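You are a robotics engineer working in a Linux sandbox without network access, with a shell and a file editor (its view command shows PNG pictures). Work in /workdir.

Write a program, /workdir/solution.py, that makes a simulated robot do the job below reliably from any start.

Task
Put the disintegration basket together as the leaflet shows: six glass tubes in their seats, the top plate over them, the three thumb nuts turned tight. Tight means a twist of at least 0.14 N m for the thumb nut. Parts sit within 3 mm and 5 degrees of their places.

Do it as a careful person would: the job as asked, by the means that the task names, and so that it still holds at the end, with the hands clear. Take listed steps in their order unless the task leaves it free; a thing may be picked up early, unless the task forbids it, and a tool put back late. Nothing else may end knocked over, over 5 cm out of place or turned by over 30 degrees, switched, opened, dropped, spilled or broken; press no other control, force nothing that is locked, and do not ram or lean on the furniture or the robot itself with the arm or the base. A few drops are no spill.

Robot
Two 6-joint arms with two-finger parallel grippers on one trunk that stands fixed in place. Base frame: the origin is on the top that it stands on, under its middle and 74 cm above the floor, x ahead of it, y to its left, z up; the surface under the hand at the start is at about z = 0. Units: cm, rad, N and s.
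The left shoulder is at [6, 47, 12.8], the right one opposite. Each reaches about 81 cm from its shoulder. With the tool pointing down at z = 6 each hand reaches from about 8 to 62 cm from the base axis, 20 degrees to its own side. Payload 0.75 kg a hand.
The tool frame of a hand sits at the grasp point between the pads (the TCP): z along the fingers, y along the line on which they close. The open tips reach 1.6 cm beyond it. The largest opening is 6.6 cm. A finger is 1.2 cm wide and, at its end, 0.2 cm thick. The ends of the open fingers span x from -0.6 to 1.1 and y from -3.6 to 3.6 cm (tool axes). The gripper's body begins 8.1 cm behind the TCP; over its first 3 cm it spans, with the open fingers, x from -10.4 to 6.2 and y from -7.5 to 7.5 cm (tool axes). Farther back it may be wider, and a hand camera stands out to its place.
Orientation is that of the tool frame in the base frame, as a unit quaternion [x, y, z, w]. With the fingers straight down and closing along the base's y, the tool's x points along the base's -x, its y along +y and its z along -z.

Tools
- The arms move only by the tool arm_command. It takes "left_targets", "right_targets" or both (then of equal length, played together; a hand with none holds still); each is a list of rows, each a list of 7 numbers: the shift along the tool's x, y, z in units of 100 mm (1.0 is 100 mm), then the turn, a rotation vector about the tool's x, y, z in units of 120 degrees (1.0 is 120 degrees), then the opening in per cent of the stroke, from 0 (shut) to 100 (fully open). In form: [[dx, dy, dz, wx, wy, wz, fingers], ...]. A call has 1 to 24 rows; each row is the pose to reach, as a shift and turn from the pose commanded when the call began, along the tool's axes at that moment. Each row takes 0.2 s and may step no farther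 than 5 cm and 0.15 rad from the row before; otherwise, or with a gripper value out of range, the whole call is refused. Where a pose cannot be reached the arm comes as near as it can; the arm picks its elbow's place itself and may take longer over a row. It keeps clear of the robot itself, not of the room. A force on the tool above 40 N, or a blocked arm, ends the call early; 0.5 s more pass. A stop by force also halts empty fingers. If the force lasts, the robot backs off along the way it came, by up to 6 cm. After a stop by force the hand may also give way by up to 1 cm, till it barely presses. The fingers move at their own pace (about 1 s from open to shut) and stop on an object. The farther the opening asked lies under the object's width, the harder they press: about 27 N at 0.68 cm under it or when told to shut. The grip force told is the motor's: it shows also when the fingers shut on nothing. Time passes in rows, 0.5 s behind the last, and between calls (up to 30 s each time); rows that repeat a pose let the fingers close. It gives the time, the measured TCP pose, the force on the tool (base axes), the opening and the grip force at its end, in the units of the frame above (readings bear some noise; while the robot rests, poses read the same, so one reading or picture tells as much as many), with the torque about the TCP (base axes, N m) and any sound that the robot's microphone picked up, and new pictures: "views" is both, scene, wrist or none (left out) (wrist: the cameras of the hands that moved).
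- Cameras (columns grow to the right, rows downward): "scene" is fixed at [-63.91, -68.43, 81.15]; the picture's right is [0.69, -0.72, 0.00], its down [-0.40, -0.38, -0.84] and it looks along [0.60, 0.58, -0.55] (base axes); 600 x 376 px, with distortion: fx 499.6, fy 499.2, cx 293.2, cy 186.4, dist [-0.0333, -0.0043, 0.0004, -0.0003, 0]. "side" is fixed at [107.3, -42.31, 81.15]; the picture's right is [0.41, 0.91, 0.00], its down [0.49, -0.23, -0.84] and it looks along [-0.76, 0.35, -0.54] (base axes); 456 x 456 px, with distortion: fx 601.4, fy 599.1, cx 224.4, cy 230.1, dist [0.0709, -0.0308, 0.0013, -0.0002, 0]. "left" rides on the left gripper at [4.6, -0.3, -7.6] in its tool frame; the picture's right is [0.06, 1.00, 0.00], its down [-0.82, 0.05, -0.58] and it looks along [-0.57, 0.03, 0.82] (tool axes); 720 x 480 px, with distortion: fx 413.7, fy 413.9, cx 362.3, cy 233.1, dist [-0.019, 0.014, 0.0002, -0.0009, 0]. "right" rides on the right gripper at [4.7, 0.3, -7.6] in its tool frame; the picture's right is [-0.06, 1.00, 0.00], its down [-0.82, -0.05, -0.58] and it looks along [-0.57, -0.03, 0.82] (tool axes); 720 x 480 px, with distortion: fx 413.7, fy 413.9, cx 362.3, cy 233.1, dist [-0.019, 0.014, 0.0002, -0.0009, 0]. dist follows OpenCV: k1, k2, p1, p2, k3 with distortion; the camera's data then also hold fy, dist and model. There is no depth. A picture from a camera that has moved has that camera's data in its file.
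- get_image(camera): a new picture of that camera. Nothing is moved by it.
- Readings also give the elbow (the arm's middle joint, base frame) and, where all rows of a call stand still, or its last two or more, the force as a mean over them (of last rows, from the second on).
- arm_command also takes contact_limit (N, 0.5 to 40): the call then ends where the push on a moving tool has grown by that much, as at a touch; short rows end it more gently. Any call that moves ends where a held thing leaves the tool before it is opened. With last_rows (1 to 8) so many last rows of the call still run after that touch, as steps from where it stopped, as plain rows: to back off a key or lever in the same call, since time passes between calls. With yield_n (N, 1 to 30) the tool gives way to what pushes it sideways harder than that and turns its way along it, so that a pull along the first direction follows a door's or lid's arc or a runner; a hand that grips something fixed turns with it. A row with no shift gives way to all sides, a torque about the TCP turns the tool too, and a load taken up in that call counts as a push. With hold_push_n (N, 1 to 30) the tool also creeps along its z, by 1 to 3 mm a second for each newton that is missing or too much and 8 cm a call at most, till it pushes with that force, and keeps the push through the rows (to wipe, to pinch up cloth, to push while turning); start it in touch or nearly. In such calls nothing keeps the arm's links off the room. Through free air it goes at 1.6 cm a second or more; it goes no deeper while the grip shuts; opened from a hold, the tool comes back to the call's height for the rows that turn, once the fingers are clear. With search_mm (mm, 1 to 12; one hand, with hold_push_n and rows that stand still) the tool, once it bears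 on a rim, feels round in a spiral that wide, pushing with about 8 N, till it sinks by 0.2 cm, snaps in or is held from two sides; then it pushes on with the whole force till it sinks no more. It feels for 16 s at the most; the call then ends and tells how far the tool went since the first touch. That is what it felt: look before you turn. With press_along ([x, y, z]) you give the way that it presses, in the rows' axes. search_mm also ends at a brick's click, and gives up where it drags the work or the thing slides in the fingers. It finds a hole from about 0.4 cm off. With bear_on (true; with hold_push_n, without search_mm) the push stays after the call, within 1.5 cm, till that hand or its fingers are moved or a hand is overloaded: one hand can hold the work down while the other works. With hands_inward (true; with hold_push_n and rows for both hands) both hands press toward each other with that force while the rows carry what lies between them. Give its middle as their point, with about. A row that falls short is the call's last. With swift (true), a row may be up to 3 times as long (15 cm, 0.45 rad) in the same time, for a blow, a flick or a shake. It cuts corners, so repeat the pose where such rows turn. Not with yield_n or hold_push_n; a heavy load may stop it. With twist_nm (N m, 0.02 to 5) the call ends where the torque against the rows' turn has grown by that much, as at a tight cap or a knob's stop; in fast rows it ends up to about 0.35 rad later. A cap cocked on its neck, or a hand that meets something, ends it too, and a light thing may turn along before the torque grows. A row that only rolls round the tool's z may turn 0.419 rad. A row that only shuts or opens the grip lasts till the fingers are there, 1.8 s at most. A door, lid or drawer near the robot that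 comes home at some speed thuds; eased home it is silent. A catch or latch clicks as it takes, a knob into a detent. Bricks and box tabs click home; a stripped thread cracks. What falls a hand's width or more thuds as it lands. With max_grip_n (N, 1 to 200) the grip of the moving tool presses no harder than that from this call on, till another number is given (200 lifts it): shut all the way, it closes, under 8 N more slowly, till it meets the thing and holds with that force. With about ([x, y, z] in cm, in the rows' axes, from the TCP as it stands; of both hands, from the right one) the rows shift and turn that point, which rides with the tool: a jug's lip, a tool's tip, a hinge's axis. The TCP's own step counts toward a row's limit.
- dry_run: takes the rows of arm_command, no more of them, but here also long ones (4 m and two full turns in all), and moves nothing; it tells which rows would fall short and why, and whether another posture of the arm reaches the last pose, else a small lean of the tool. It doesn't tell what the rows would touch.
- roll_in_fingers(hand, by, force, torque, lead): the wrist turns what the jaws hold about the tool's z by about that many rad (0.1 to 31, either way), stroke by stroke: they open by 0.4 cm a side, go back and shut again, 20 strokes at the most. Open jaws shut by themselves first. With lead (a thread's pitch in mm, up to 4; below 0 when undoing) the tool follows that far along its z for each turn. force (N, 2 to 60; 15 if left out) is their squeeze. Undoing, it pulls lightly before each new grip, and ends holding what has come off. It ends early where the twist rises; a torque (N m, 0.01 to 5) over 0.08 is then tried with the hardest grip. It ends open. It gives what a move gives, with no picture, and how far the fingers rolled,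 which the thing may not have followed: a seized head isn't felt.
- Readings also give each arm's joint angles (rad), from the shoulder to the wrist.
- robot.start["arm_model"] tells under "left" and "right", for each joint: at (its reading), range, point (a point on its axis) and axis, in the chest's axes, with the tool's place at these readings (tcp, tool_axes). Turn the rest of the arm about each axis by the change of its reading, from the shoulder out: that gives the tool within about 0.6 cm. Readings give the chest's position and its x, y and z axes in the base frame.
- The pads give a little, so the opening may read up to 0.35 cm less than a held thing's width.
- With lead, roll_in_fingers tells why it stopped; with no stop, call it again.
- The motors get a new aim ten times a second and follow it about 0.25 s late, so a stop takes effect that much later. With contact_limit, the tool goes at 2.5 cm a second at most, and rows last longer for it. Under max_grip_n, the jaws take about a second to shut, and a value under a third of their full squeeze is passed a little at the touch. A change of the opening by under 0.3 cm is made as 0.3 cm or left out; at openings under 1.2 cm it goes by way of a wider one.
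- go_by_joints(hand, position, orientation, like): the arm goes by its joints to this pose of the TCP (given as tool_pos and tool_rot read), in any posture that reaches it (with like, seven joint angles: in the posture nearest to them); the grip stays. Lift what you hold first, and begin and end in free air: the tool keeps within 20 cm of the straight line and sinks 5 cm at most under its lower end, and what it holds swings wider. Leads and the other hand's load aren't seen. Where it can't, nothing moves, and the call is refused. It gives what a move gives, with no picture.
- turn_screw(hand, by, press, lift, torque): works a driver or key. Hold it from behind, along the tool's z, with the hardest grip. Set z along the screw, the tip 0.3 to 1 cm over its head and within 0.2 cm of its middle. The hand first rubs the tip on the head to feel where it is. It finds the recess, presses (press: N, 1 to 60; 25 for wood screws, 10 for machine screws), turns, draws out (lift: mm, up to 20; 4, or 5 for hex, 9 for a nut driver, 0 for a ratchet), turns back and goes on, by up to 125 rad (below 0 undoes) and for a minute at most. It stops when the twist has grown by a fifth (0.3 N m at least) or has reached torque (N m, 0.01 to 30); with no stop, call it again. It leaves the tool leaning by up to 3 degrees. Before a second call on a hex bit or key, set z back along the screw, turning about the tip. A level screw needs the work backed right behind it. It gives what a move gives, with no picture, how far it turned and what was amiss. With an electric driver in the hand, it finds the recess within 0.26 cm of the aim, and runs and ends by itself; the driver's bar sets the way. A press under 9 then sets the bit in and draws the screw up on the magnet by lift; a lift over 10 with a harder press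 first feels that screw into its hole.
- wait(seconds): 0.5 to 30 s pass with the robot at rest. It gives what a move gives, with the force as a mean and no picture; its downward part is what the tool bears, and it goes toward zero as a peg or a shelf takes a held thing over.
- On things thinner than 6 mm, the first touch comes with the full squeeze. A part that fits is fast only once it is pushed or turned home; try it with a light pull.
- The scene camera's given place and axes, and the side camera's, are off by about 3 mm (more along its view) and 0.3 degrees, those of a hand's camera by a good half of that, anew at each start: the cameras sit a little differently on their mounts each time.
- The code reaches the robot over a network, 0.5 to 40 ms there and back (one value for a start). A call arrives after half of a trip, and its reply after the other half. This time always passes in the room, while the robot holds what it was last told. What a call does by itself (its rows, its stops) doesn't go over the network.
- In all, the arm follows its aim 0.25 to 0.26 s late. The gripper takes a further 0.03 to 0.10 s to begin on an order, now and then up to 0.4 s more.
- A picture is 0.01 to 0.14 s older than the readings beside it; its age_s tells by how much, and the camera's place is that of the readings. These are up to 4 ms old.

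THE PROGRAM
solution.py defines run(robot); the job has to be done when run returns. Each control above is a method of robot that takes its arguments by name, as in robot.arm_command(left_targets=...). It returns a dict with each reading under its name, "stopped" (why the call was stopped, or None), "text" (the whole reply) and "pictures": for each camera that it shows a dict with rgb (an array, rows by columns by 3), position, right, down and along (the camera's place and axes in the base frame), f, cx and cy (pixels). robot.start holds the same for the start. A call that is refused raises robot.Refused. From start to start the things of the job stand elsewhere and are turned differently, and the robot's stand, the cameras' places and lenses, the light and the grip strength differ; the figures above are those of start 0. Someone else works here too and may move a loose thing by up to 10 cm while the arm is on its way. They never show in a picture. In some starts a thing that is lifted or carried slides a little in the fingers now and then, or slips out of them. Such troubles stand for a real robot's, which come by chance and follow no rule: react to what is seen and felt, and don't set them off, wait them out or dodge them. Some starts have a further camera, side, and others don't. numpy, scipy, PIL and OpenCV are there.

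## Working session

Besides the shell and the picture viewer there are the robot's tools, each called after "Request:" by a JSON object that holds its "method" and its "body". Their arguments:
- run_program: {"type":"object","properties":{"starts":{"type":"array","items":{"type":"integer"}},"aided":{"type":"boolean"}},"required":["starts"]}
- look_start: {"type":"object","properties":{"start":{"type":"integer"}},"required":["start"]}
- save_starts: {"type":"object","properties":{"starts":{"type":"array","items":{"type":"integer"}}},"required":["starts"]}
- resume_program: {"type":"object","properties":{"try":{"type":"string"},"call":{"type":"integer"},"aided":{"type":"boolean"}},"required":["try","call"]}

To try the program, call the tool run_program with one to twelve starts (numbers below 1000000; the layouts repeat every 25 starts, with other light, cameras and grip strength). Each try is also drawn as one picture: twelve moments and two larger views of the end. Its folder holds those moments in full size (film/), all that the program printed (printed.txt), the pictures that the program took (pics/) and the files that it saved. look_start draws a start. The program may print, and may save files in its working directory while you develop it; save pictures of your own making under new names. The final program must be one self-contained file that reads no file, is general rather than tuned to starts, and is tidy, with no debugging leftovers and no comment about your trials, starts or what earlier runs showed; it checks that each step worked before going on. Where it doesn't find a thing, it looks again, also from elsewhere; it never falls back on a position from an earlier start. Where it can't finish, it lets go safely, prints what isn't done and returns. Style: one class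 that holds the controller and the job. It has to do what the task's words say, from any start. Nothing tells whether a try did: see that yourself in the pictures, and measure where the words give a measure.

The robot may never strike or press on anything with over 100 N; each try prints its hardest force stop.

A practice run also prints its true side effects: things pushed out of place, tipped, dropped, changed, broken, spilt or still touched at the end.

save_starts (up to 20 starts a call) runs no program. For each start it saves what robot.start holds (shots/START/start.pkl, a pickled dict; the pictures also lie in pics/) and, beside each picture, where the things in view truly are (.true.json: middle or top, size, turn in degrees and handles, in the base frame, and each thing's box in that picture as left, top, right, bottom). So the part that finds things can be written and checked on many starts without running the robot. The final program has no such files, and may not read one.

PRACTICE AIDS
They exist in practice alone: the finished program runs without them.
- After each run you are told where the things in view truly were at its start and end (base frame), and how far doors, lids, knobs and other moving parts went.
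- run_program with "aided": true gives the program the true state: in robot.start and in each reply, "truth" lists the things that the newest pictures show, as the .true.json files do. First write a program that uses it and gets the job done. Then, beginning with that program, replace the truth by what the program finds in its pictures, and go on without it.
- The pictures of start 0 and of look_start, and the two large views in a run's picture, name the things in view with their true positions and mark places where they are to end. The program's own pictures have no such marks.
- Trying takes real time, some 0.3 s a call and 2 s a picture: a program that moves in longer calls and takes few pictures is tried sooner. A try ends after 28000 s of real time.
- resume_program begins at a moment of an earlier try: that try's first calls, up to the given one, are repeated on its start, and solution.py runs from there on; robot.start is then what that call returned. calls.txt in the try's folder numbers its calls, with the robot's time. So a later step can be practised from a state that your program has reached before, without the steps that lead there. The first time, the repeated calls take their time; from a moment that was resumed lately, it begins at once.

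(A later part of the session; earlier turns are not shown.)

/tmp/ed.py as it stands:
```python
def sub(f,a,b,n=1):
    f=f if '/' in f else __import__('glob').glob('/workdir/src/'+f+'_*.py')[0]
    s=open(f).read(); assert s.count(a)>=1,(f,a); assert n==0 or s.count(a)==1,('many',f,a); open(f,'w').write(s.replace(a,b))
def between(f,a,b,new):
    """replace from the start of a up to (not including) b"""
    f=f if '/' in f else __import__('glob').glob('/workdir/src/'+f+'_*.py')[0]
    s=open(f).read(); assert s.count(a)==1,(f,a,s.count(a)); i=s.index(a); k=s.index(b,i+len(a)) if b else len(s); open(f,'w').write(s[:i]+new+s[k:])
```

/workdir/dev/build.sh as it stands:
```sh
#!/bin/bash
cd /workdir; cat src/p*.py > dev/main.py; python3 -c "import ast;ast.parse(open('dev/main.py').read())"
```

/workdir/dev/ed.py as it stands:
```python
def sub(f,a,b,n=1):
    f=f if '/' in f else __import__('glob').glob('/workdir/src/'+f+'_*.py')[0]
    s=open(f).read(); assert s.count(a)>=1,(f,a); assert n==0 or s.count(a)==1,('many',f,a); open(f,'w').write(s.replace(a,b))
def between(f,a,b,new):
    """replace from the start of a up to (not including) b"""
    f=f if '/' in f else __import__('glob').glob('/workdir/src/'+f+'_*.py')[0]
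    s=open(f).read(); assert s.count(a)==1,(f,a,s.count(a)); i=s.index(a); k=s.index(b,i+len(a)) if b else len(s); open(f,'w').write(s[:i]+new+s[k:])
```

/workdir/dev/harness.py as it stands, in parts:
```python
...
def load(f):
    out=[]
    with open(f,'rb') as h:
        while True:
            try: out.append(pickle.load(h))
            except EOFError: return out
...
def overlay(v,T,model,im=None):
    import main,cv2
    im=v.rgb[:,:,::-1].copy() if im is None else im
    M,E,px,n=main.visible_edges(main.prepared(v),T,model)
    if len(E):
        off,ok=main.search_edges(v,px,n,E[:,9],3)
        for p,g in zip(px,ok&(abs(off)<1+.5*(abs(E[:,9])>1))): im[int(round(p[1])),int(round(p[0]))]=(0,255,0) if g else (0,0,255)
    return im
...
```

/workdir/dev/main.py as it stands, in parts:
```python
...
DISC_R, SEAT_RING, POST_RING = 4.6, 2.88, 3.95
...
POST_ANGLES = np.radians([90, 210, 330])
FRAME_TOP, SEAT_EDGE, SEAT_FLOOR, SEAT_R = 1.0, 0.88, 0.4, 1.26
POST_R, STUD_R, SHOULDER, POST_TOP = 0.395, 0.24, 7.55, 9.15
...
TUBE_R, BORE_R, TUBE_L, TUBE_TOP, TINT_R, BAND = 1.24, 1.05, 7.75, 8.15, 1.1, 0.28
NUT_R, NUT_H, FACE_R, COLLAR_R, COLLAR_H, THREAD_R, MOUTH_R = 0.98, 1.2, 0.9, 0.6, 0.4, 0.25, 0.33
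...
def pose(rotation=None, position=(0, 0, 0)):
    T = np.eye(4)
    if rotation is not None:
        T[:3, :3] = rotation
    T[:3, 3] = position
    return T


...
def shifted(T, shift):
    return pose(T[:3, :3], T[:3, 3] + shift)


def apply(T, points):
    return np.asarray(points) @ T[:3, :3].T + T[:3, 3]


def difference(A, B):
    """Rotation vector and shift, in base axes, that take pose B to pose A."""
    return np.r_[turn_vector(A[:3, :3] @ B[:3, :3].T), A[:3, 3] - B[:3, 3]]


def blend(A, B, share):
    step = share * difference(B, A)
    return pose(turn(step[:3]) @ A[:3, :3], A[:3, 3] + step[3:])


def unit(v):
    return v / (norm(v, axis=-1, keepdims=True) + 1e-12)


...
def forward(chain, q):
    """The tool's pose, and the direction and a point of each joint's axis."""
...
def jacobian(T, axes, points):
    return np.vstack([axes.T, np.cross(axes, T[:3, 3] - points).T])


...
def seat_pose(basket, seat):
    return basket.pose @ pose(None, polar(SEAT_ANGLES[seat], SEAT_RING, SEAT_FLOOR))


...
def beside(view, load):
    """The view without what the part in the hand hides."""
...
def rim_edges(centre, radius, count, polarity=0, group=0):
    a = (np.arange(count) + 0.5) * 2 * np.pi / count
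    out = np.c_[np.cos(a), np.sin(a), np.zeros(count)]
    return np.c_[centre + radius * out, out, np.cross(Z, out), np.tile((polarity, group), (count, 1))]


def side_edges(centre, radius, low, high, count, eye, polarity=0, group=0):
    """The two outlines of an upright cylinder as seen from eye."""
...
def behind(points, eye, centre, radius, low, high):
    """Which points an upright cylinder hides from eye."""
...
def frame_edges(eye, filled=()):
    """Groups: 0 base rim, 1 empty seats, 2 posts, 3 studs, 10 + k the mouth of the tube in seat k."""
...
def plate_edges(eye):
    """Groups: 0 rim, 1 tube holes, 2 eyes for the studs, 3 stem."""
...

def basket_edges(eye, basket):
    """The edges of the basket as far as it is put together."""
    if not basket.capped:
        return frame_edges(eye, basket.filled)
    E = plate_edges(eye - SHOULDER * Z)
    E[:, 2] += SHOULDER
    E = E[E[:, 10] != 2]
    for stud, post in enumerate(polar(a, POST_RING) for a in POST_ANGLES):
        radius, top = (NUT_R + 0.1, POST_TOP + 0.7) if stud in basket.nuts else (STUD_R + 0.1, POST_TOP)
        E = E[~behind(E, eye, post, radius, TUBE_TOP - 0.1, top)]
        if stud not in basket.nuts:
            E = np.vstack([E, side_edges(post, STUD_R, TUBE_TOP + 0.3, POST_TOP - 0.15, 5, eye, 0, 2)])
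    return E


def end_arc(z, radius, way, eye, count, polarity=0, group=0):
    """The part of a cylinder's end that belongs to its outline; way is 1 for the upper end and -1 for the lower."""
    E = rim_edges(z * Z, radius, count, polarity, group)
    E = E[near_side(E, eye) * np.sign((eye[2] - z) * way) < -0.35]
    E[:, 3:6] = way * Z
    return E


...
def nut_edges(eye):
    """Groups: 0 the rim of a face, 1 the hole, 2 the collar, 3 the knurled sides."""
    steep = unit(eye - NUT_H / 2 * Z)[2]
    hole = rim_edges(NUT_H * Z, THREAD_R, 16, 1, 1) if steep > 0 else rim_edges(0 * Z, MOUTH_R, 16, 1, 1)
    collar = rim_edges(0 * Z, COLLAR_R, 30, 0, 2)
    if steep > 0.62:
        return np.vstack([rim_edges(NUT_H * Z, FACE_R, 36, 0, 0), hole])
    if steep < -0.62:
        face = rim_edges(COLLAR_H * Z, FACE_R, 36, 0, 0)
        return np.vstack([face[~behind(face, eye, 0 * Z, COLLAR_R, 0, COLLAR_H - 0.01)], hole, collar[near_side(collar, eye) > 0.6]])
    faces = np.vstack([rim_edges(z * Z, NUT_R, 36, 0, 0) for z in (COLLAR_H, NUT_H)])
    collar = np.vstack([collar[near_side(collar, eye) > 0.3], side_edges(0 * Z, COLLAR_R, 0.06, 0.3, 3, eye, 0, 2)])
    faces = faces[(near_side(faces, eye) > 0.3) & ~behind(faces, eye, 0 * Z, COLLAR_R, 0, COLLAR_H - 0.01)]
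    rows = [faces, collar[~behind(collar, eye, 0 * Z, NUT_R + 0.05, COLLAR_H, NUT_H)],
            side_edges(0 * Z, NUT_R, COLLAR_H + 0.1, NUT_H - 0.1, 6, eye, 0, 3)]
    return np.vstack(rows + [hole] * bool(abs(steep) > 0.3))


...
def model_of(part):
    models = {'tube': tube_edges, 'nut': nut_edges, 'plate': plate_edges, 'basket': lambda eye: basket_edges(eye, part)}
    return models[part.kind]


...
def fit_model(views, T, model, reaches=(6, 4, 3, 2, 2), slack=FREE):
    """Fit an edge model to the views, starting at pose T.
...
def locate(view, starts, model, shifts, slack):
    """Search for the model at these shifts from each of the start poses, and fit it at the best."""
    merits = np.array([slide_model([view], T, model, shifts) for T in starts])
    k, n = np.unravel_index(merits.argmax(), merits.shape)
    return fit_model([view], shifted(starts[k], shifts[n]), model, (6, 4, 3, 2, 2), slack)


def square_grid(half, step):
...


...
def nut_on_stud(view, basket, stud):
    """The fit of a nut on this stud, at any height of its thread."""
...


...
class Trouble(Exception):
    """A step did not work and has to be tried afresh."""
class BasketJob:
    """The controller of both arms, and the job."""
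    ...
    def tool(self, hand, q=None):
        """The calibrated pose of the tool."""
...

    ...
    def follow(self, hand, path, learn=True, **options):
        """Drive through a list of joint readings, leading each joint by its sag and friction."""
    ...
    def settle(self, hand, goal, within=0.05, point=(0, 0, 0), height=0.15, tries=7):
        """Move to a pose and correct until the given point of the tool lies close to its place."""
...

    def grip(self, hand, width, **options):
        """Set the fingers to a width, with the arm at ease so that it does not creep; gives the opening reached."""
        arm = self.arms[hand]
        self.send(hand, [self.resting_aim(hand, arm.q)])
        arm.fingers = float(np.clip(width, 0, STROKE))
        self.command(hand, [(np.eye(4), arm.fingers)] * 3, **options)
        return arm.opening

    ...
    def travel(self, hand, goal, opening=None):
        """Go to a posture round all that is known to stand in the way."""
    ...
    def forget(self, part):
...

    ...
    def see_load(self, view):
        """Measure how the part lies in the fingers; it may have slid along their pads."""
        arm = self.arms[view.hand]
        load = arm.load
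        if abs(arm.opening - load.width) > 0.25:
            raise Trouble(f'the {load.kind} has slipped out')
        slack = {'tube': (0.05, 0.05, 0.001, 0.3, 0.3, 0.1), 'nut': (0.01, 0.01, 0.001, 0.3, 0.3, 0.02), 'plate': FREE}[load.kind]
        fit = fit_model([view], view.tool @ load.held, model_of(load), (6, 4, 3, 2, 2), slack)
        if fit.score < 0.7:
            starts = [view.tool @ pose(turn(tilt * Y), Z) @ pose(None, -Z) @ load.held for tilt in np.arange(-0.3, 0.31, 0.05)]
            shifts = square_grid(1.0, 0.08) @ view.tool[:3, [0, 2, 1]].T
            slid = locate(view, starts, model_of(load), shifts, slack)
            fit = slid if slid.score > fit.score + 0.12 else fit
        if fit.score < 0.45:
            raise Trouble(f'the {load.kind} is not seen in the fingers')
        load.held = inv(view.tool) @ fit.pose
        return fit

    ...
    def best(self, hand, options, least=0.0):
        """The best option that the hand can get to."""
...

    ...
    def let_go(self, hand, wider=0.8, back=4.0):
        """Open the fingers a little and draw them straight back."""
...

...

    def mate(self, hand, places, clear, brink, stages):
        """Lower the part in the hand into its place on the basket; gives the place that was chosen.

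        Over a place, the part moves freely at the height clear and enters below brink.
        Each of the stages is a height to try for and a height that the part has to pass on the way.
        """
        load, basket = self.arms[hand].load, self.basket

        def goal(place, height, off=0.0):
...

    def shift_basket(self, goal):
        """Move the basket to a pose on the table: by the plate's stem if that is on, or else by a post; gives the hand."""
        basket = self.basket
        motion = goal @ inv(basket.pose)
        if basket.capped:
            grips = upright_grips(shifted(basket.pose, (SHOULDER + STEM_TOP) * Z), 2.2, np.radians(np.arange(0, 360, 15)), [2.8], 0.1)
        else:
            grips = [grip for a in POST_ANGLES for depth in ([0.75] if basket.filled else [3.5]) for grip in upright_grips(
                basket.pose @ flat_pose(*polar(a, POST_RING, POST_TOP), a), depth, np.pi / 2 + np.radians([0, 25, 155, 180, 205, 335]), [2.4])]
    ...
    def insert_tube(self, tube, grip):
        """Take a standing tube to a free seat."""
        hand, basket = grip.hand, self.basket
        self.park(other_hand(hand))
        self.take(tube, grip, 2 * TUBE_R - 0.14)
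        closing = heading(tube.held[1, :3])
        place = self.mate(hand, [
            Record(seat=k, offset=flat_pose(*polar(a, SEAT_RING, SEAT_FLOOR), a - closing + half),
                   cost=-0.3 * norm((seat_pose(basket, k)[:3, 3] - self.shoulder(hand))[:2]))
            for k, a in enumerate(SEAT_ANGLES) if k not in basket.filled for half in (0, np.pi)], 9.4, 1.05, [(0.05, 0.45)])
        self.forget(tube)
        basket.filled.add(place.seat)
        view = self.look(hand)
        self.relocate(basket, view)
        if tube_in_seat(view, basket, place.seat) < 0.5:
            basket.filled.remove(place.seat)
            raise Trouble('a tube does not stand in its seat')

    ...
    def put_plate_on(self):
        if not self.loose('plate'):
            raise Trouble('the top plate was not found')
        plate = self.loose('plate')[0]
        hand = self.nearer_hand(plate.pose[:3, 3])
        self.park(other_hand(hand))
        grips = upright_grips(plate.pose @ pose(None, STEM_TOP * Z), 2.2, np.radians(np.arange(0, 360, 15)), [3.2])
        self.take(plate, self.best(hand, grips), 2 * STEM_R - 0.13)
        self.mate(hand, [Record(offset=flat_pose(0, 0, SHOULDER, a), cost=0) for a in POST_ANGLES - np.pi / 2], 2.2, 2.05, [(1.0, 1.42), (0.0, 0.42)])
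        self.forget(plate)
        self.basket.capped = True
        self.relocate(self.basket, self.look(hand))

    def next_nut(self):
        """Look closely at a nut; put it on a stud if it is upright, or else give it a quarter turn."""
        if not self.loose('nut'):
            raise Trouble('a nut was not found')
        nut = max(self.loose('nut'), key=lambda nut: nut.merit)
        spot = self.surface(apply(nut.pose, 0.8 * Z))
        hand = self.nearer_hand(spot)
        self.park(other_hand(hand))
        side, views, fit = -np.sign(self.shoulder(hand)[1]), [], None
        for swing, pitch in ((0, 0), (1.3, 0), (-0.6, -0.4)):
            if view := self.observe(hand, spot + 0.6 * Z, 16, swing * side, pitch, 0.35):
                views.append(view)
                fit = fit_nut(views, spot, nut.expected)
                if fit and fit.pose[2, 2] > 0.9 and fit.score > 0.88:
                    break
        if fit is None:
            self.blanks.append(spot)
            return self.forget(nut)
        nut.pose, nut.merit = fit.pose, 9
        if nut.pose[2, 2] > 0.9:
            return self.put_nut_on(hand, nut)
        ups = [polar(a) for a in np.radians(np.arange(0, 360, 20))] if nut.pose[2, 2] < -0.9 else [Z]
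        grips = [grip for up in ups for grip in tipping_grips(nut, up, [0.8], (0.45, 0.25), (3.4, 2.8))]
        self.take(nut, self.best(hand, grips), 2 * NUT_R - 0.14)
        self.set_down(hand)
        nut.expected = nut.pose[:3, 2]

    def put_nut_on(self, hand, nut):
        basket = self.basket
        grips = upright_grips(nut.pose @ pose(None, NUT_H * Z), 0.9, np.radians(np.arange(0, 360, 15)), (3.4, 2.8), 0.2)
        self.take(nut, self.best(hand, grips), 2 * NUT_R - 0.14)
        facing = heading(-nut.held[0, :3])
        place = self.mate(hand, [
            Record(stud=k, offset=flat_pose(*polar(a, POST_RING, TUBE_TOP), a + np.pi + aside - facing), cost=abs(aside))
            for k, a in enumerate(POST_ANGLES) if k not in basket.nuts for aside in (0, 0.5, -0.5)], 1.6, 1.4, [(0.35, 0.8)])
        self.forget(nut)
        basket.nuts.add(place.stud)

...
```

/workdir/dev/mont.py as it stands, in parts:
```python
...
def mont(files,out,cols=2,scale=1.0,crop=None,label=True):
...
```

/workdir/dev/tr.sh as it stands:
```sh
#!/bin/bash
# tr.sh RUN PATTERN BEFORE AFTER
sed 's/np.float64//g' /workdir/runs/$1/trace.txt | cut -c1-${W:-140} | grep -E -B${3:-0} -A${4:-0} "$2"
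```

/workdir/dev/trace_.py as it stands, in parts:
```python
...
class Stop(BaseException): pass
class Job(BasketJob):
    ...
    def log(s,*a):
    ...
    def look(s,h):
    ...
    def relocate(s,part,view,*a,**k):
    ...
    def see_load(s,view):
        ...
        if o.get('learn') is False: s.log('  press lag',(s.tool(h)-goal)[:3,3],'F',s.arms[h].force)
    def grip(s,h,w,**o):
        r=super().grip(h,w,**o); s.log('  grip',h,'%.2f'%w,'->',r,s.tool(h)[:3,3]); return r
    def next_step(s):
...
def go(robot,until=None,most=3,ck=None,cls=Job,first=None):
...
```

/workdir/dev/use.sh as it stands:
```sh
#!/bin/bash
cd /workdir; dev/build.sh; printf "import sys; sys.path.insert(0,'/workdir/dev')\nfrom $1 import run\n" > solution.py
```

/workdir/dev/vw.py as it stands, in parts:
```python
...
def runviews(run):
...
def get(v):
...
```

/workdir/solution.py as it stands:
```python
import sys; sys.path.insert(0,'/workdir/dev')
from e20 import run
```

```bash
cd /workdir && dev/tr.sh 020_start18 TROUBLE 27 2 | grep -v "^--" | tail -62
```

```text
[78 107s]   see tube [20.58 23.9   0.69] d [-0.   -0.05  0.21 -0.11] 0.85/112 err [ 0.38 -0.11 -0.14] t0
[88 117s]   grip left 0.00 -> 2.38 [20.74 23.66  8.47]
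[90 119s]   held tube [ 0.28 -0.12  7.93] [-0.01  0.02 -1.  ] 0.79 err [ 0.44 -0.22 -0.29] t1
[90 119s]  mate
[92 124s]   held tube [ 0.35 -0.12  7.87] [-0.01  0.02 -1.  ] 0.82 err [ 0.1  -0.24 -0.3 ] t1
[92 124s]   see basket [20.82 -0.68  0.07] d [ 0.1   0.06 -0.08 -0.03] 0.93/156 err [ 0.22 -0.19  0.04] t0
[95 127s]   held tube [ 0.36 -0.11  7.7 ] [ 0.    0.02 -1.  ] 0.93 err [ 0.1  -0.28 -0.12] t1
[95 127s]   see basket [20.72 -0.68  0.05] d [-0.11 -0.09  0.01 -0.01] 0.93/149 err [ 0.13 -0.18  0.03] t0
[99 132s]   press lag [ 0.05 -0.09  0.57] F [  3.1 -10.7  15.9]
[101 133s]   held tube [ 0.35 -0.09  7.69] [ 0.    0.01 -1.  ] 0.89 err [ 0.12 -0.2  -0.05] t0
[101 133s]   see basket [20.76 -0.66  0.09] d [-0.02  0.03  0.01  0.04] 0.93/142 err [ 0.16 -0.17  0.07] t0
[106 139s]   press lag [ 0.01 -0.16  0.56] F [ 2.3 -7.5 10. ]
[108 140s]   held tube [ 0.36 -0.09  7.69] [ 0.    0.01 -1.  ] 0.91 err [ 0.12 -0.18 -0.15] t0
[108 140s]   see basket [20.76 -0.68  0.04] d [-0.    0.   -0.01 -0.05] 0.94/151 err [ 0.16 -0.18  0.01] t0
[116 149s]   press lag [ 0.09 -0.14  0.62] F [ 1.2 -7.  12.9]
[118 150s]   held tube [ 0.34 -0.09  7.69] [ 0.01  0.01 -1.  ] 0.89 err [ 0.15 -0.26 -0.09] t0
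[118 150s]   see basket [20.75 -0.73  0.12] d [-0.03 -0.   -0.05  0.09] 0.92/143 err [ 0.16 -0.23  0.1 ] t0
[124 156s]   press lag [-0.04 -0.07  0.5 ] F [  4.3 -12.5  12.2]
[126 157s]   held tube [ 0.36 -0.07  7.68] [ 0.    0.01 -1.  ] 0.93 err [ 0.16 -0.27 -0.14] t0
[126 157s]   see basket [20.76 -0.69  0.08] d [ 0.03  0.    0.04 -0.05] 0.94/147 err [ 0.16 -0.2   0.05] t0
[134 166s]   press lag [ 0.04 -0.1   0.57] F [  4.5 -11.3  13.8]
[136 167s]   held tube [ 0.33 -0.08  7.68] [ 0.01  0.01 -1.  ] 0.90 err [ 0.09 -0.26 -0.09] t1
[136 167s]   see basket [20.75 -0.7   0.05] d [ 0.03 -0.01 -0.   -0.02] 0.94/149 err [ 0.15 -0.2   0.03] t0
[139 170s]   press lag [ 0.11 -0.18  0.6 ] F [  3.3 -11.5  14.9]
[141 171s]   held tube [ 0.32 -0.12  7.68] [ 0.01  0.02 -1.  ] 0.93 err [ 0.08 -0.19 -0.09] t1
[141 171s]   see basket [20.7  -0.7   0.08] d [ 0.   -0.05 -0.    0.03] 0.94/145 err [ 0.11 -0.2   0.05] t0
[146 177s]   press lag [ 0.11 -0.06  0.46] F [-0.7  0.   8.9]
[147 180s] TROUBLE the tube does not go into its place ['next_tube:1721', 'insert_tube:1678', 'mate:1617']
[147 180s]  recover
[148 181s]  set_down
[382 454s]   press lag [ 0.01 -0.11  0.73] F [ 2.2 -7.3 12. ]
[384 455s]   held tube [ 0.58 -0.07  7.78] [-0.03  0.01 -1.  ] 0.84 err [ 0.21 -0.2  -0.11] t1
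[384 455s]   see basket [20.89 -0.88 -0.14] d [-0.09 -0.01  0.   -0.03] 0.77/113 err [ 0.18 -0.15 -0.16] t0
[392 464s]   press lag [ 0.06 -0.14  0.77] F [ 1.7  0.2 10.1]
[394 465s]   held tube [ 0.58 -0.06  7.78] [-0.03  0.01 -1.  ] 0.89 err [ 0.16 -0.16 -0.07] t0
[394 465s]   see basket [20.91 -0.86 -0.11] d [0.01 0.02 0.02 0.03] 0.79/111 err [ 0.21 -0.13 -0.13] t0
[400 471s]   press lag [ 0.03 -0.08  0.74] F [ 0.7 -4.5 13.4]
[402 472s]   held tube [ 0.59 -0.05  7.78] [-0.03  0.01 -1.  ] 0.89 err [ 0.17 -0.25 -0.14] t1
[402 472s]   see basket [20.94 -0.9  -0.14] d [-0.05  0.02 -0.04 -0.03] 0.81/106 err [ 0.23 -0.17 -0.16] t0
[405 476s]   press lag [-0.04 -0.04  0.32] F [ 1.7 -2.8  6.1]
[407 479s]   grip left 3.04 -> 3.04 [23.45 -1.73  8.43]
[409 481s]   see basket [20.92 -0.9  -0.13] d [ 0.35 -0.02  0.    0.01] 0.88/226 err [ 0.22 -0.16 -0.15] t0
[409 481s] STEP 6 [1, 3, 4, 5] False set() set() cpu 32
[409 481s]  stand_tube tube
[413 487s]   see tube [ 4.67 24.6   1.24] d [-0.22  0.01  0.15 -0.  ] 0.80/60 err [ 0.33 -0.07 -0.04] t90
[413 487s]  take tube z [ 0.75  0.04 -0.66] o 3.9 c -2.5
[415 492s]   see tube [ 4.58 24.65  1.28] d [ 0.63 -0.09  0.    0.11] 0.87/106 err [ 0.25 -0.   -0.  ] t90
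[424 501s]   grip left 0.00 -> 2.34 [ 7.53 24.85  2.43]
[426 503s]   held tube [ 2.94  0.   -1.36] [-0.68 -0.    0.73] 0.97 err [0.24 0.   0.04] t90
[426 503s]  set_down
[429 510s]   held tube [ 2.93  0.   -1.33] [-0.68  0.    0.73] 0.96 err [ 0.35  0.02 -0.07] t0
[431 513s]   press lag [ 0.09 -0.02  0.11] F [ 0.7 -3.5  9.8]
[433 516s]   grip left 3.34 -> 3.33 [ 6.51 24.3   4.76]
[434 518s] STEP 7 [1, 3, 4, 5] False set() set() cpu 35
[434 518s]  take tube z [ 0.  0. -1.] o 3.9 c -2.2
[436 521s]   see tube [ 6.18 25.32 -0.02] d [-0.    0.09 -0.16 -0.02] 0.92/112 err [ 0.39 -0.07 -0.05] t0
[444 529s]   grip left 0.00 -> 2.38 [ 6.41 25.02  7.76]
[446 531s] TROUBLE the tube is not seen in the fingers ['next_tube:1721', 'insert_tube:1676', 'take:1535', 'see_load:1481']
```

```bash
cd /workdir && cat > dev/e21.py <<'E'
from trace_ import *
class J(Job):
    def move(s,h,goal,step=1.0,**o):
        a=s.arms[h]
        if o.get('learn') is False and a.load:
            def rel():
                T=s.tool(h)@a.load.held; k=min(range(6),key=lambda k:norm((seat_pose(s.basket,k)-T)[:2,3])); return (T-seat_pose(s.basket,k))[:3,3],T[:2,2]*100
            def seen(tag):
                kin=rel(); keep=(a.load.held,s.basket.pose); v=s.look(h); BasketJob.see_load(s,v); BasketJob.relocate(s,s.basket,v)
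                print(tag,v.n,'kin',*kin,'seen',*rel(),'F',a.force,'aim-q',(a.aim-a.q)*1000); a.load.held,s.basket.pose=keep
            seen('before')
            s.cnt=getattr(s,'cnt',0)+1
            if s.cnt%2==0:
                T=s.tool(h)
                for sh in (.25,.5,.75): BasketJob.move(s,h,blend(T,goal,sh),step,**o); seen(' %.2f'%sh)
            BasketJob.move(s,h,goal,step,**o); seen(' end')
            if s.cnt>3: raise Stop()
        else: Job.move(s,h,goal,step,**o)
def run(robot): go(robot,ck='/workdir/runs/020_start18/ck_76.pkl',cls=J,first=lambda j:j.next_step())
E
dev/use.sh e21; ls runs/020_start18/ck*
```

```text
runs/020_start18/ck_205.pkl
runs/020_start18/ck_247.pkl
runs/020_start18/ck_279.pkl
runs/020_start18/ck_344.pkl
runs/020_start18/ck_409.pkl
runs/020_start18/ck_434.pkl
runs/020_start18/ck_76.pkl
```

Request:
{"method": "resume_program", "body": {"try": "020_start18", "call": 76, "aided": true}}

```text
start 18: the program ran to its end; ended at 157 s after 71 calls; force stops 0; side effects: db tube1 is still touched; picture: runs/021_start18/film.png
truly, at the start (base frame, cm): basket frame middle [20.6, -0.5, 4.6], turned -14.0 degrees; basket tube middle [13.4, 34.4, 3.9], turned 34.0 degrees; basket tube middle [20.2, 24.0, 4.7], turned -152.0 degrees; basket tube middle [16.6, 15.2, 4.7], turned -173.0 degrees; basket tube middle [29.9, 21.3, 1.2], turned -90.0 degrees; basket tube middle [8.2, 24.9, 1.3], turned -86.0 degrees; basket tube middle [23.8, 13.0, 3.9], turned -53.0 degrees; basket top plate middle [23.0, -19.0, 3.2], turned 58.0 degrees; thumb nut middle [10.1, -31.0, 0.6], turned -5.0 degrees; thumb nut middle [21.6, -36.5, 0.6], turned 63.0 degrees; thumb nut middle [23.8, -30.4, 1.4], turned -140.0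 degrees; basket leaflet middle [43.0, 6.1, 13.3], turned -92.0 degrees; basket tube holder middle [20.0, 23.5, 1.0], turned -90.0 degrees; top plate holder middle [21.2, -24.7, 0.4], turned -88.0 degrees
truly, at the end (base frame, cm): basket frame middle [20.6, -0.4, 4.6], turned -14.0 degrees; basket tube middle [13.4, 34.4, 3.9], turned 34.0 degrees; basket tube middle [21.4, -3.1, 4.9], turned -77.0 degrees; basket tube middle [16.6, 15.2, 4.7], turned -173.0 degrees; basket tube middle [29.9, 21.3, 1.2], turned -90.0 degrees; basket tube middle [8.2, 24.9, 1.3], turned -86.0 degrees; basket tube middle [23.8, 13.0, 3.9], turned -53.0 degrees; basket top plate middle [23.0, -19.0, 3.2], turned 58.0 degrees; thumb nut middle [10.1, -31.0, 0.6], turned -5.0 degrees; thumb nut middle [21.6, -36.5, 0.6], turned 63.0 degrees; thumb nut middle [23.8, -30.4, 1.4], turned -140.0 degrees; basket leaflet middle [43.0, 6.1, 13.3], turned -92.0 degrees; top plate holder middle [21.2, -24.7, 0.4], turned -88.0 degrees; basket tube holder middle [20.0, 23.5, 1.0], turned -90.0 degrees
before 104 kin [-0.01 -0.01  1.05] [ 0.65 -0.07] seen [-0.01 -0.04  1.04] [0.65 0.01] F [  3.4 -12.2  -1.7] aim-q [ -1.43 -35.28   1.6   -1.92  -8.55   3.57]
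 end 106 kin [ 0.14 -0.21  0.62] [-0.17  1.  ] seen [ 0.11 -0.19  0.61] [-0.22  0.41] F [  4.7 -12.1  14.3] aim-q [  3.62  -2.54   8.31  -5.63 -11.16   0.13]
before 110 kin [-0.03 -0.02  1.04] [ 0.08 -0.22] seen [-0.01  0.01  1.04] [ 0.07 -0.24] F [-0.7  1.7 -7.6] aim-q [ -4.79 -36.81  -9.34   2.96  -3.4    0.05]
 0.25 112 kin [ 0.13 -0.25  1.05] [-0.26  0.68] seen [ 0.11 -0.21  1.06] [-0.29  0.55] F [  6.6 -21.5   1.6] aim-q [ -3.68 -36.18   3.26   2.74  -3.95  -0.24]
 0.50 114 kin [ 0.06 -0.23  0.71] [0.2  0.91] seen [ 0.07 -0.2   0.73] [0.08 0.69] F [ 1.1 -5.   4.8] aim-q [-2.35 -6.9  -1.58 -1.8  -0.04  2.68]
 0.75 116 kin [ 0.08 -0.22  0.61] [0.2  0.87] seen [ 0.07 -0.2   0.61] [0.12 0.59] F [-0.1  2.3  6.8] aim-q [ 2.86 -7.62  4.35 -5.49 -6.1   6.42]
 end 118 kin [ 0.11 -0.36  0.61] [-0.06  1.44] seen [ 0.08 -0.31  0.6 ] [-0.23  1.03] F [  4.1 -10.   12.4] aim-q [ 2.06 -5.18  8.03 -3.77 -7.34  3.93]
before 127 kin [ 0.   -0.14  1.06] [0.08 0.13] seen [-0.02 -0.17  1.07] [0.1  0.09] F [  7.2 -20.    0.6] aim-q [  0.71 -37.61   6.36  -2.1   -4.54  -1.55]
 end 129 kin [ 0.07 -0.09  0.51] [-0.14  0.32] seen [ 0.03 -0.05  0.5 ] [ 0.09 -0.  ] F [  3.8 -11.5  14.3] aim-q [ -4.71  -5.43  10.4   -0.33 -12.91   2.05]
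before 139 kin [0.04 0.16 1.02] [ 0.03 -0.07] seen [0.01 0.11 1.03] [0.13 0.12] F [-0.9  3.2 -1.2] aim-q [ -3.44 -11.76 -14.2   -3.2    9.63  -4.63]
 0.25 141 kin [0.11 0.1  0.89] [-0.24  0.11] seen [0.05 0.1  0.91] [0.02 0.18] F [ 2.5 -7.   4.4] aim-q [ -3.45 -10.19  -3.21  -1.6    2.48  -2.81]
 0.50 143 kin [0.08 0.07 0.74] [0.25 0.24] seen [0.01 0.06 0.76] [0.34 0.3 ] F [ 0.1 -0.6  3.4] aim-q [ -1.63 -10.2    0.35  -1.95  -2.01  -0.72]
 0.75 145 kin [0.05 0.04 0.42] [0.11 0.5 ] seen [0.01 0.03 0.4 ] [0.1  0.25] F [-2.1  5.5  0.7] aim-q [ 2.53 -9.57 -4.9  -4.47  4.72  3.49]
 end 147 kin [0.03 0.07 0.4 ] [0.16 0.37] seen [-0.01  0.04  0.38] [0.05 0.12] F [ 1.3 -1.5  3.5] aim-q [ 2.32 -8.24  0.18 -4.24 -2.84  3.36]
END (0, False, set(), set()) troubles 0 calls 71 sim 157 real 75 cpu 3
```

```bash
cd /workdir && cat > /tmp/a3.py <<'E'
import sys; sys.path.insert(0,'/workdir/dev')
from vw import *
ims=[]
for run,n in (('020_start3',219),('020_start18',446),('020_start13',358),('020_start13',363)):
    v=get(runviews(run)[n]); im=overlay(v,v.tool@v.load.held,model_of(v.load))
    if v.load.kind=='nut': overlay(beside(v,v.load),v.basket.pose,model_of(v.basket),im)
    print(n,v.load.held[:3,3],v.load.held[:3,2]); ims.append(im[:330,150:570])
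mont.mont(ims,'/workdir/v/a.png',2,1.7)
E
python3 /tmp/a3.py
```

```text
219 [ 0.33 -0.17  7.91] [ 0.  0. -1.]
446 [ 0.33 -0.22  7.74] [ 0. -0. -1.]
358 [ 0.11 -0.02  1.87] [ 0.02 -0.01 -1.  ]
363 [0.11 0.   1.87] [ 0.01 -0.   -1.  ]
```

View /workdir/v/a.png

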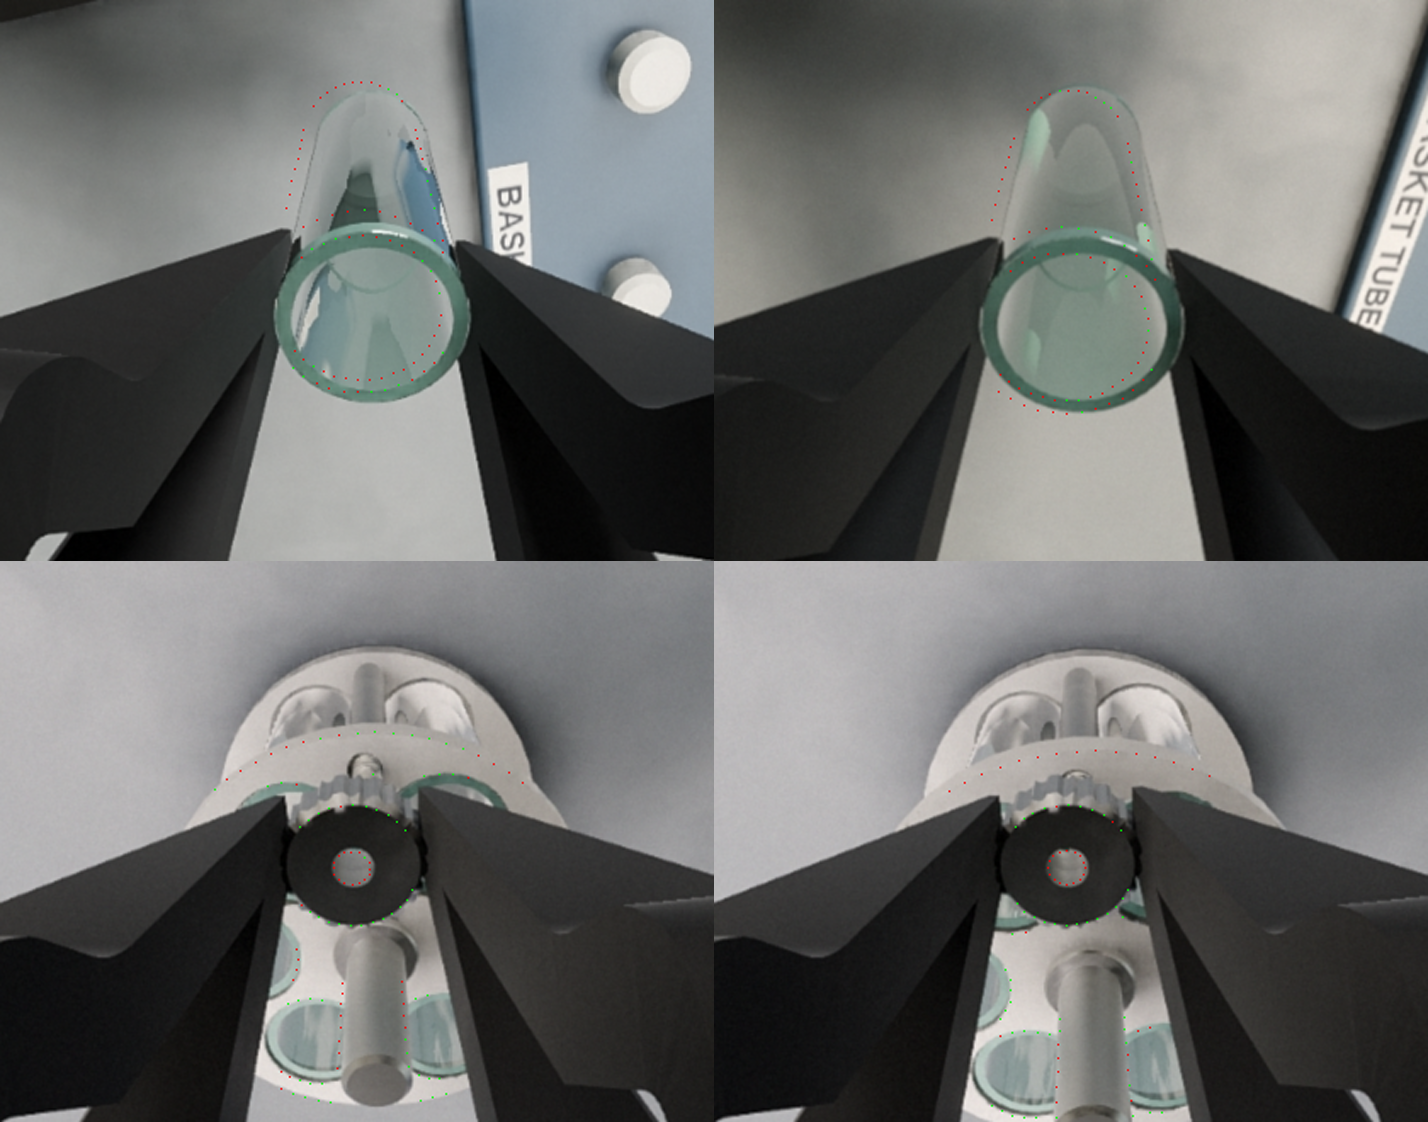

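```bash
cd /workdir && python3 - <<'E'
import sys; sys.path.insert(0,'/workdir/dev')
from ed import *
between('p3','def basket_edges','def end_arc','''def basket_edges(eye, basket):
    """The edges of the basket as far as it is put together; what shows of the frame under the plate is group 4."""
    if not basket.capped:
        return frame_edges(eye, basket.filled)
    E = plate_edges(eye - SHOULDER * Z)
    E[:, 2] += SHOULDER
    under = frame_edges(eye)
    outer = (under[:, :2] @ unit(eye[:2]) > 0.5 * norm(under[:, :2], axis=1)) & np.isin(under[:, 10], (0, 2))
    under = under[outer & ~behind(under, eye, 0 * Z, DISC_R + 0.1, SHOULDER, TUBE_TOP)]
    under[:, 10] = 4
    E = np.vstack([E[E[:, 10] != 2], under])
    for stud, post in enumerate(polar(a, POST_RING) for a in POST_ANGLES):
        radius, top = (NUT_R + 0.1, POST_TOP + 0.7) if stud in basket.nuts else (STUD_R + 0.1, POST_TOP)
        E = E[~behind(E, eye, post, radius, TUBE_TOP - 0.1, top)]
        if stud not in basket.nuts:
            E = np.vstack([E, side_edges(post, STUD_R, TUBE_TOP + 0.3, POST_TOP - 0.15, 5, eye, 0, 2)])
    return E


''')
sub('p3',"hole = rim_edges(NUT_H * Z, THREAD_R, 16, 1, 1) if steep > 0","hole = rim_edges(NUT_H * Z, THREAD_R, 16, norm(eye) > 13, 1) if steep > 0")
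between('p6',"        fit = fit_model([view], view.tool @ load.held, model_of(load), (6, 4, 3, 2, 2), slack)","        if fit.score < 0.7:",'''        fit = locate(view, [view.tool @ load.held], model_of(load), square_grid(0.32, 0.04) @ view.tool[:3, :3].T, slack)
''')
sub('p5','''    def grip(self, hand''','''    def joint_steps(self, hand, goal, point):
        """The steps of waist, shoulder, wrist and roll that bring a point of the tool, and its heading, to those of goal.

        Also gives how far the step of each joint takes the point.
        """
        arm = self.arms[hand]
        T, axes, points = forward(arm.chain, arm.q + arm.offsets)
        J = jacobian(T @ pose(None, point), axes, points)[2:] * (1, 1, 0, 0, 1, 1)
        steps = np.linalg.lstsq(J, difference(goal @ pose(None, point), T @ pose(None, point))[2:])[0]
        return steps, (J[1:] * steps).T

    def sink(self, hand, goal, point, depth):
        """Lower a point of the tool through its place in goal and on by depth; gives how far below that place it got.

        The point is lined up first. Then the shoulder alone moves, since each joint that moves adds scatter.
        """
        arm = self.arms[hand]
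        for attempt in range(8):
            steps, ways = self.joint_steps(hand, goal, point)
            if norm(ways[0] + ways[4]) < 0.025 + 0.005 * attempt and abs(steps[5] - steps[0]) < 0.006:
                break
            self.follow(hand, [arm.q + steps * (1, 0, 0, 0, 1, 1)])
        level, angle = apply(goal, point)[2], arm.q[1] + steps[1]
        for down in np.arange(0.25, depth + 0.4, 0.25):
            self.follow(hand, [np.r_[arm.q[0], angle - down * steps[1] / ways[1, 2], arm.q[2:]]], learn=False)
            sunk = level - apply(self.tool(hand), point)[2]
            if sunk > depth - 0.1 or down - sunk > 0.6:
                break
        return sunk

    def grip(self, hand''')
between('p7',"    def mate(self","    def shift_basket",'''    def mate(self, hand, places, clear, entry, rest):
        """Lower the part in the hand into its place on the basket; gives the place that was chosen.

        Over a place, the part moves freely at the height clear, meets the basket at entry, and comes to rest at rest.
        """
        load, basket = self.arms[hand].load, self.basket

        def goal(place, height, off=0.0):
            return shifted(basket.pose @ place.offset, height * Z + off) @ inv(load.held)

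        def measure():
            view = self.look(hand)
            self.see_load(view)
            self.relocate(basket, view)

        place = self.best(hand, [Record(**vars(place), pose=goal(place, 0), back=(clear + 1.5) * Z, opening=load.width + 0.7)
                                 for place in places], -0.2)
        self.travel(hand, place.hover)
        measure()
        self.settle(hand, goal(place, clear), 0.12, load.held[:3, 3], 0.2)
        for attempt in range(7):
            self.settle(hand, goal(place, entry + 0.5), 0.2, load.held[:3, 3])
            measure()
            off = polar(2.4 * attempt, 0.03 * attempt * (attempt > 1))
            if self.sink(hand, goal(place, entry, off), load.held[:3, 3], entry - rest) > max(0.25, entry - rest - 0.35):
                self.let_go(hand, 0.7, 5.5)
                return place
            self.move(hand, shifted(self.tool(hand), (entry + 0.5 - rest) * Z))
        self.move(hand, goal(place, clear + 1))
        raise Trouble(f'the {load.kind} does not go into its place')

''')
sub('p8',"9.4, 1.05, [(0.05, 0.45)])","9.4, FRAME_TOP - SEAT_FLOOR, 0)")
sub('p8',"2.2, 2.05, [(1.0, 1.42), (0.0, 0.42)])","2.3, POST_TOP - SHOULDER, 0)")
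sub('p8',"1.6, 1.4, [(0.35, 0.8)])","1.7, POST_TOP - TUBE_TOP, 0.45)")
sub('p8','''        self.forget(nut)
        basket.nuts.add(place.stud)
''','''        self.forget(nut)
        basket.nuts.add(place.stud)
        view = self.look(hand)
        self.relocate(basket, view)
        if nut_on_stud(view, basket, place.stud).score < 0.6:
            raise Trouble('a nut does not sit on its stud')
''')
sub('dev/trace_.py',"    def grip(s,h,w","""    def sink(s,h,goal,point,depth):
        n=s.robot.n; q=s.arms[h].q; r=super().sink(h,goal,point,depth)
        s.log('  SUNK %.2f/%.2f'%(r,depth),'calls',s.robot.n-n,'off',(apply(s.tool(h),point)-apply(goal,point))[:2],'F',s.arms[h].force); return r
    def grip(s,h,w""")
E
cat > dev/e21.py <<'E'
from trace_ import *
def run(robot): go(robot,until=lambda j:len(j.basket.filled)>3,most=1,ck='/workdir/runs/020_start18/ck_76.pkl')
E
dev/use.sh e21; cat > /tmp/a3.py <<'E'
import sys; sys.path.insert(0,'/workdir/dev')
from vw import *
for run in ('020_start3','020_start18','020_start13','020_start19'):
  V=runviews(run); out=[]
  for n,v in V.items():
    if v.load:
        get(v); j=BasketJob.__new__(BasketJob); j.arms={v.hand:Record(load=v.load,opening=v.load.width)}
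        try: f=j.see_load(v); out.append('%s%.2f'%(v.load.kind[0],f.score))
        except Trouble: out.append('FAIL%d'%n)
        if v.load.kind=='nut' and norm(v.tool[:2,3]-v.basket.pose[:2,3])<6:
            f=j.relocate(v.basket,v); out.append('(b%.2f/%d %s)'%(f.score,f.count,f.pose[:3,3]))
        del v.rgb,v.layers,v.free,v.slopes
  print(' '.join(out))
E
python3 /tmp/a3.py
```

```text
t0.95 t0.98 t0.95 t0.98 t0.99 t0.90 t0.97 t0.97 t0.95 t0.98 t0.93 t0.93 t0.92 t0.98 t0.82 t0.89 t0.93 t0.99 t0.96 t0.85 p0.89 p0.79 p0.83 n0.70 n0.75 (b0.83/118 [18.06 -1.49 -0.1 ]) n0.68 (b0.88/105 [18.09 -1.51 -0.09])
t0.89 t0.94 t0.93 t0.89 t0.91 t0.89 t0.93 t0.90 t0.93 t1.00 t0.99 t0.93 t0.99 t0.96 t0.98 t0.98 t0.94 t0.94 t0.93 t0.91 t0.99 t0.96 t0.96 t0.96 t0.98 t0.95 t0.99 t0.98 t0.99 t0.94 t0.94 t0.93 t0.89 t0.83 t0.88 t0.84 t0.89 t0.89 t0.97 t0.96 t0.98
t0.96 t0.93 t1.00 t1.00 t0.98 t0.89 t0.99 t0.95 t0.99 t0.98 t0.96 t0.97 t0.95 t0.92 t0.95 t0.94 t0.76 t0.99 t0.94 t0.87 t0.91 t0.96 t0.92 t0.84 p0.93 p0.70 p0.72 n0.62 n0.57 (b0.70/116 [17.93 -1.21  0.01]) n0.57 (b0.75/103 [17.95 -1.25  0.02]) n0.49 (b0.74/101 [17.93 -1.22  0.  ])
t0.93 t0.99 t0.95 t0.99 t0.93 t0.98 t0.98 t0.95 t0.89 t0.76 t0.79 t0.97 t0.96 t0.94 t0.98 t0.95 t0.95 t0.91 t0.92 t0.84 t1.00 t0.96 t0.86 p0.90 p0.60 p0.67 n0.68 n0.66 (b0.86/102 [18.23  1.1  -0.09]) n0.66 (b0.87/99 [18.18  1.08 -0.08])
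```

Request:
{"method": "resume_program", "body": {"try": "020_start18", "call": 76, "aided": true}}

```text
start 18: the program ran to its end; ended at 290 s after 190 calls; force stops 0; side effects: none; picture: runs/022_start18/film.png
truly, at the start (base frame, cm): basket frame middle [20.6, -0.5, 4.6], turned -14.0 degrees; basket tube middle [13.4, 34.4, 3.9], turned 34.0 degrees; basket tube middle [20.2, 24.0, 4.7], turned -152.0 degrees; basket tube middle [16.6, 15.2, 4.7], turned -173.0 degrees; basket tube middle [29.9, 21.3, 1.2], turned -90.0 degrees; basket tube middle [8.2, 24.9, 1.3], turned -86.0 degrees; basket tube middle [23.8, 13.0, 3.9], turned -53.0 degrees; basket top plate middle [23.0, -19.0, 3.2], turned 58.0 degrees; thumb nut middle [10.1, -31.0, 0.6], turned -5.0 degrees; thumb nut middle [21.6, -36.5, 0.6], turned 63.0 degrees; thumb nut middle [23.8, -30.4, 1.4], turned -140.0 degrees; basket leaflet middle [43.0, 6.1, 13.3], turned -92.0 degrees; basket tube holder middle [20.0, 23.5, 1.0], turned -90.0 degrees; top plate holder middle [21.2, -24.7, 0.4], turned -88.0 degrees
truly, at the end (base frame, cm): basket frame middle [20.5, -0.3, 4.6], turned -13.0 degrees; basket tube middle [18.5, -2.4, 4.3], turned 50.0 degrees; basket tube middle [21.3, -3.0, 4.3], turned -76.0 degrees; basket tube middle [17.7, 0.4, 4.3], turned 145.0 degrees; basket tube middle [29.9, 21.3, 1.2], turned -90.0 degrees; basket tube middle [8.2, 24.9, 1.3], turned -86.0 degrees; basket tube middle [22.4, 1.8, 4.3], turned -84.0 degrees; basket top plate middle [23.0, -19.0, 3.2], turned 58.0 degrees; thumb nut middle [10.1, -31.0, 0.6], turned -5.0 degrees; thumb nut middle [21.6, -36.5, 0.6], turned 63.0 degrees; thumb nut middle [23.8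, -30.4, 1.4], turned -140.0 degrees; basket leaflet middle [43.0, 6.1, 13.3], turned -92.0 degrees; top plate holder middle [21.2, -24.7, 0.4], turned -88.0 degrees; basket tube holder middle [20.0, 23.5, 1.0], turned -90.0 degrees
END (4, False, set(), set()) troubles 0 calls 190 sim 290 real 215 cpu 6
```

```bash
cd /workdir && dev/tr.sh 022_start18 "SUNK|STEP"; python3 - <<'E'
import sys; sys.path.insert(0,'/workdir/dev')
from harness import *
np.set_printoptions(precision=1,suppress=True,linewidth=200)
L=load('/workdir/runs/022_start18/log.pkl'); q0=None
for i,(n,k,r) in enumerate(L[:48]):
    if 'left_joint angles' in r:
        q=np.array(r['left_joint angles'])[[0,1,3,4,5,6]]
        if i>20: print(i+76,n[:3],len(k.get('left_targets',[])),(q-q0)*1000,r['left_tool_pos'])
        q0=q
E
```

```text
[76 0s] STEP 2 [] False set() set() cpu 0
--
[103 125s]   SUNK 0.62/0.60 calls 5 off [ 0.   -0.02] F [-4.   9.7 -0.6]
--
[107 130s] STEP 3 [3] False set() set() cpu 2
--
[134 158s]   SUNK 0.58/0.60 calls 10 off [-0.11  0.2 ] F [-2.   7.5 -0.2]
--
[138 163s] STEP 4 [3, 5] False set() set() cpu 3
--
[159 186s]   SUNK -0.23/0.60 calls 4 off [ 0.05 -0.2 ] F [-4.4 14.2  6.8]
--
[169 194s]   SUNK -0.15/0.60 calls 7 off [0.   0.04] F [-3.1 10.5  6. ]
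--
[177 201s]   SUNK -0.15/0.60 calls 5 off [-0.06 -0.15] F [-3.2 14.3  5.7]
--
[188 211s]   SUNK -0.18/0.60 calls 7 off [ 0.07 -0.13] F [-2.3  8.4 12. ]
--
[200 222s]   SUNK -0.15/0.60 calls 8 off [ 0.05 -0.11] F [-3.9 13.8  6.2]
--
[211 231s]   SUNK -0.14/0.60 calls 8 off [-0.02  0.12] F [-1.8  6.9  7.2]
--
[226 245s]   SUNK 0.56/0.60 calls 11 off [-0.13  0.2 ] F [-2.7 10.7  1. ]
--
[230 249s] STEP 5 [1, 3, 5] False set() set() cpu 5
--
[262 285s]   SUNK 0.57/0.60 calls 8 off [-0.09  0.03] F [-4.6 14.6  1. ]
--
[266 290s] STEP 6 [1, 2, 3, 5] False set() set() cpu 6
97 arm 2 [ 2.  9.  0.  0.  5. -2.] [22.03, -2.68, 9.77]
99 arm 2 [ 0.  0. -2.  0. -2. -3.] [22.04, -2.73, 9.72]
100 arm 2 [0. 0. 0. 0. 0. 0.] [22.05, -2.74, 9.73]
101 arm 2 [ 0. 14.  0. -2. -3.  0.] [22.08, -2.77, 9.07]
102 arm 2 [ 0.  0.  0.  0. -2.  0.] [22.09, -2.82, 9.04]
103 arm 2 [0. 7. 0. 0. 0. 0.] [22.07, -2.79, 8.7]
104 arm 1 [ 0.  0. -2.  2.  0.  0.] [22.05, -2.8, 8.7]
105 arm 3 [0. 0. 0. 0. 2. 0.] [22.04, -2.79, 8.72]
106 arm 8 [   0.   -6. -164.   -4.  172.    0.] [22.12, -2.85, 13.85]
108 arm 10 [-191. -507.  868.    9. -389. -717.] [24.52, 12.91, 11.99]
110 arm 3 [  2.   3.  35.  -7. -30.  -2.] [24.33, 13.34, 10.9]
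111 arm 5 [  4.  26.  42.   7. -71.  -2.] [24.12, 13.21, 8.74]
112 arm 2 [ -2.  16.   8.  -7. -18.   5.] [24.29, 13.31, 7.9]
114 arm 1 [0. 0. 0. 0. 0. 0.] [24.28, 13.32, 7.89]
115 arm 3 [ 0. -2.  0.  0. -1.  0.] [24.3, 13.3, 7.89]
116 arm 8 [  0. -38. -49.   0.  94.   0.] [24.23, 13.46, 10.75]
118 arm 10 [ 143.  307. -759.   -4.  449. -382.] [22.92, 1.73, 19.49]
120 arm 3 [ -7.  -2.  53.   0. -67.   0.] [23.35, 1.52, 18.05]
121 arm 2 [ 0. -7. 14.  0. -3.  0.] [23.27, 1.69, 17.95]
122 arm 10 [   2.   33.  218.    6. -259.    7.] [23.19, 1.53, 9.79]
123 arm 2 [ 0.  6.  2. -7.  2. -5.] [23.27, 1.64, 9.54]
```

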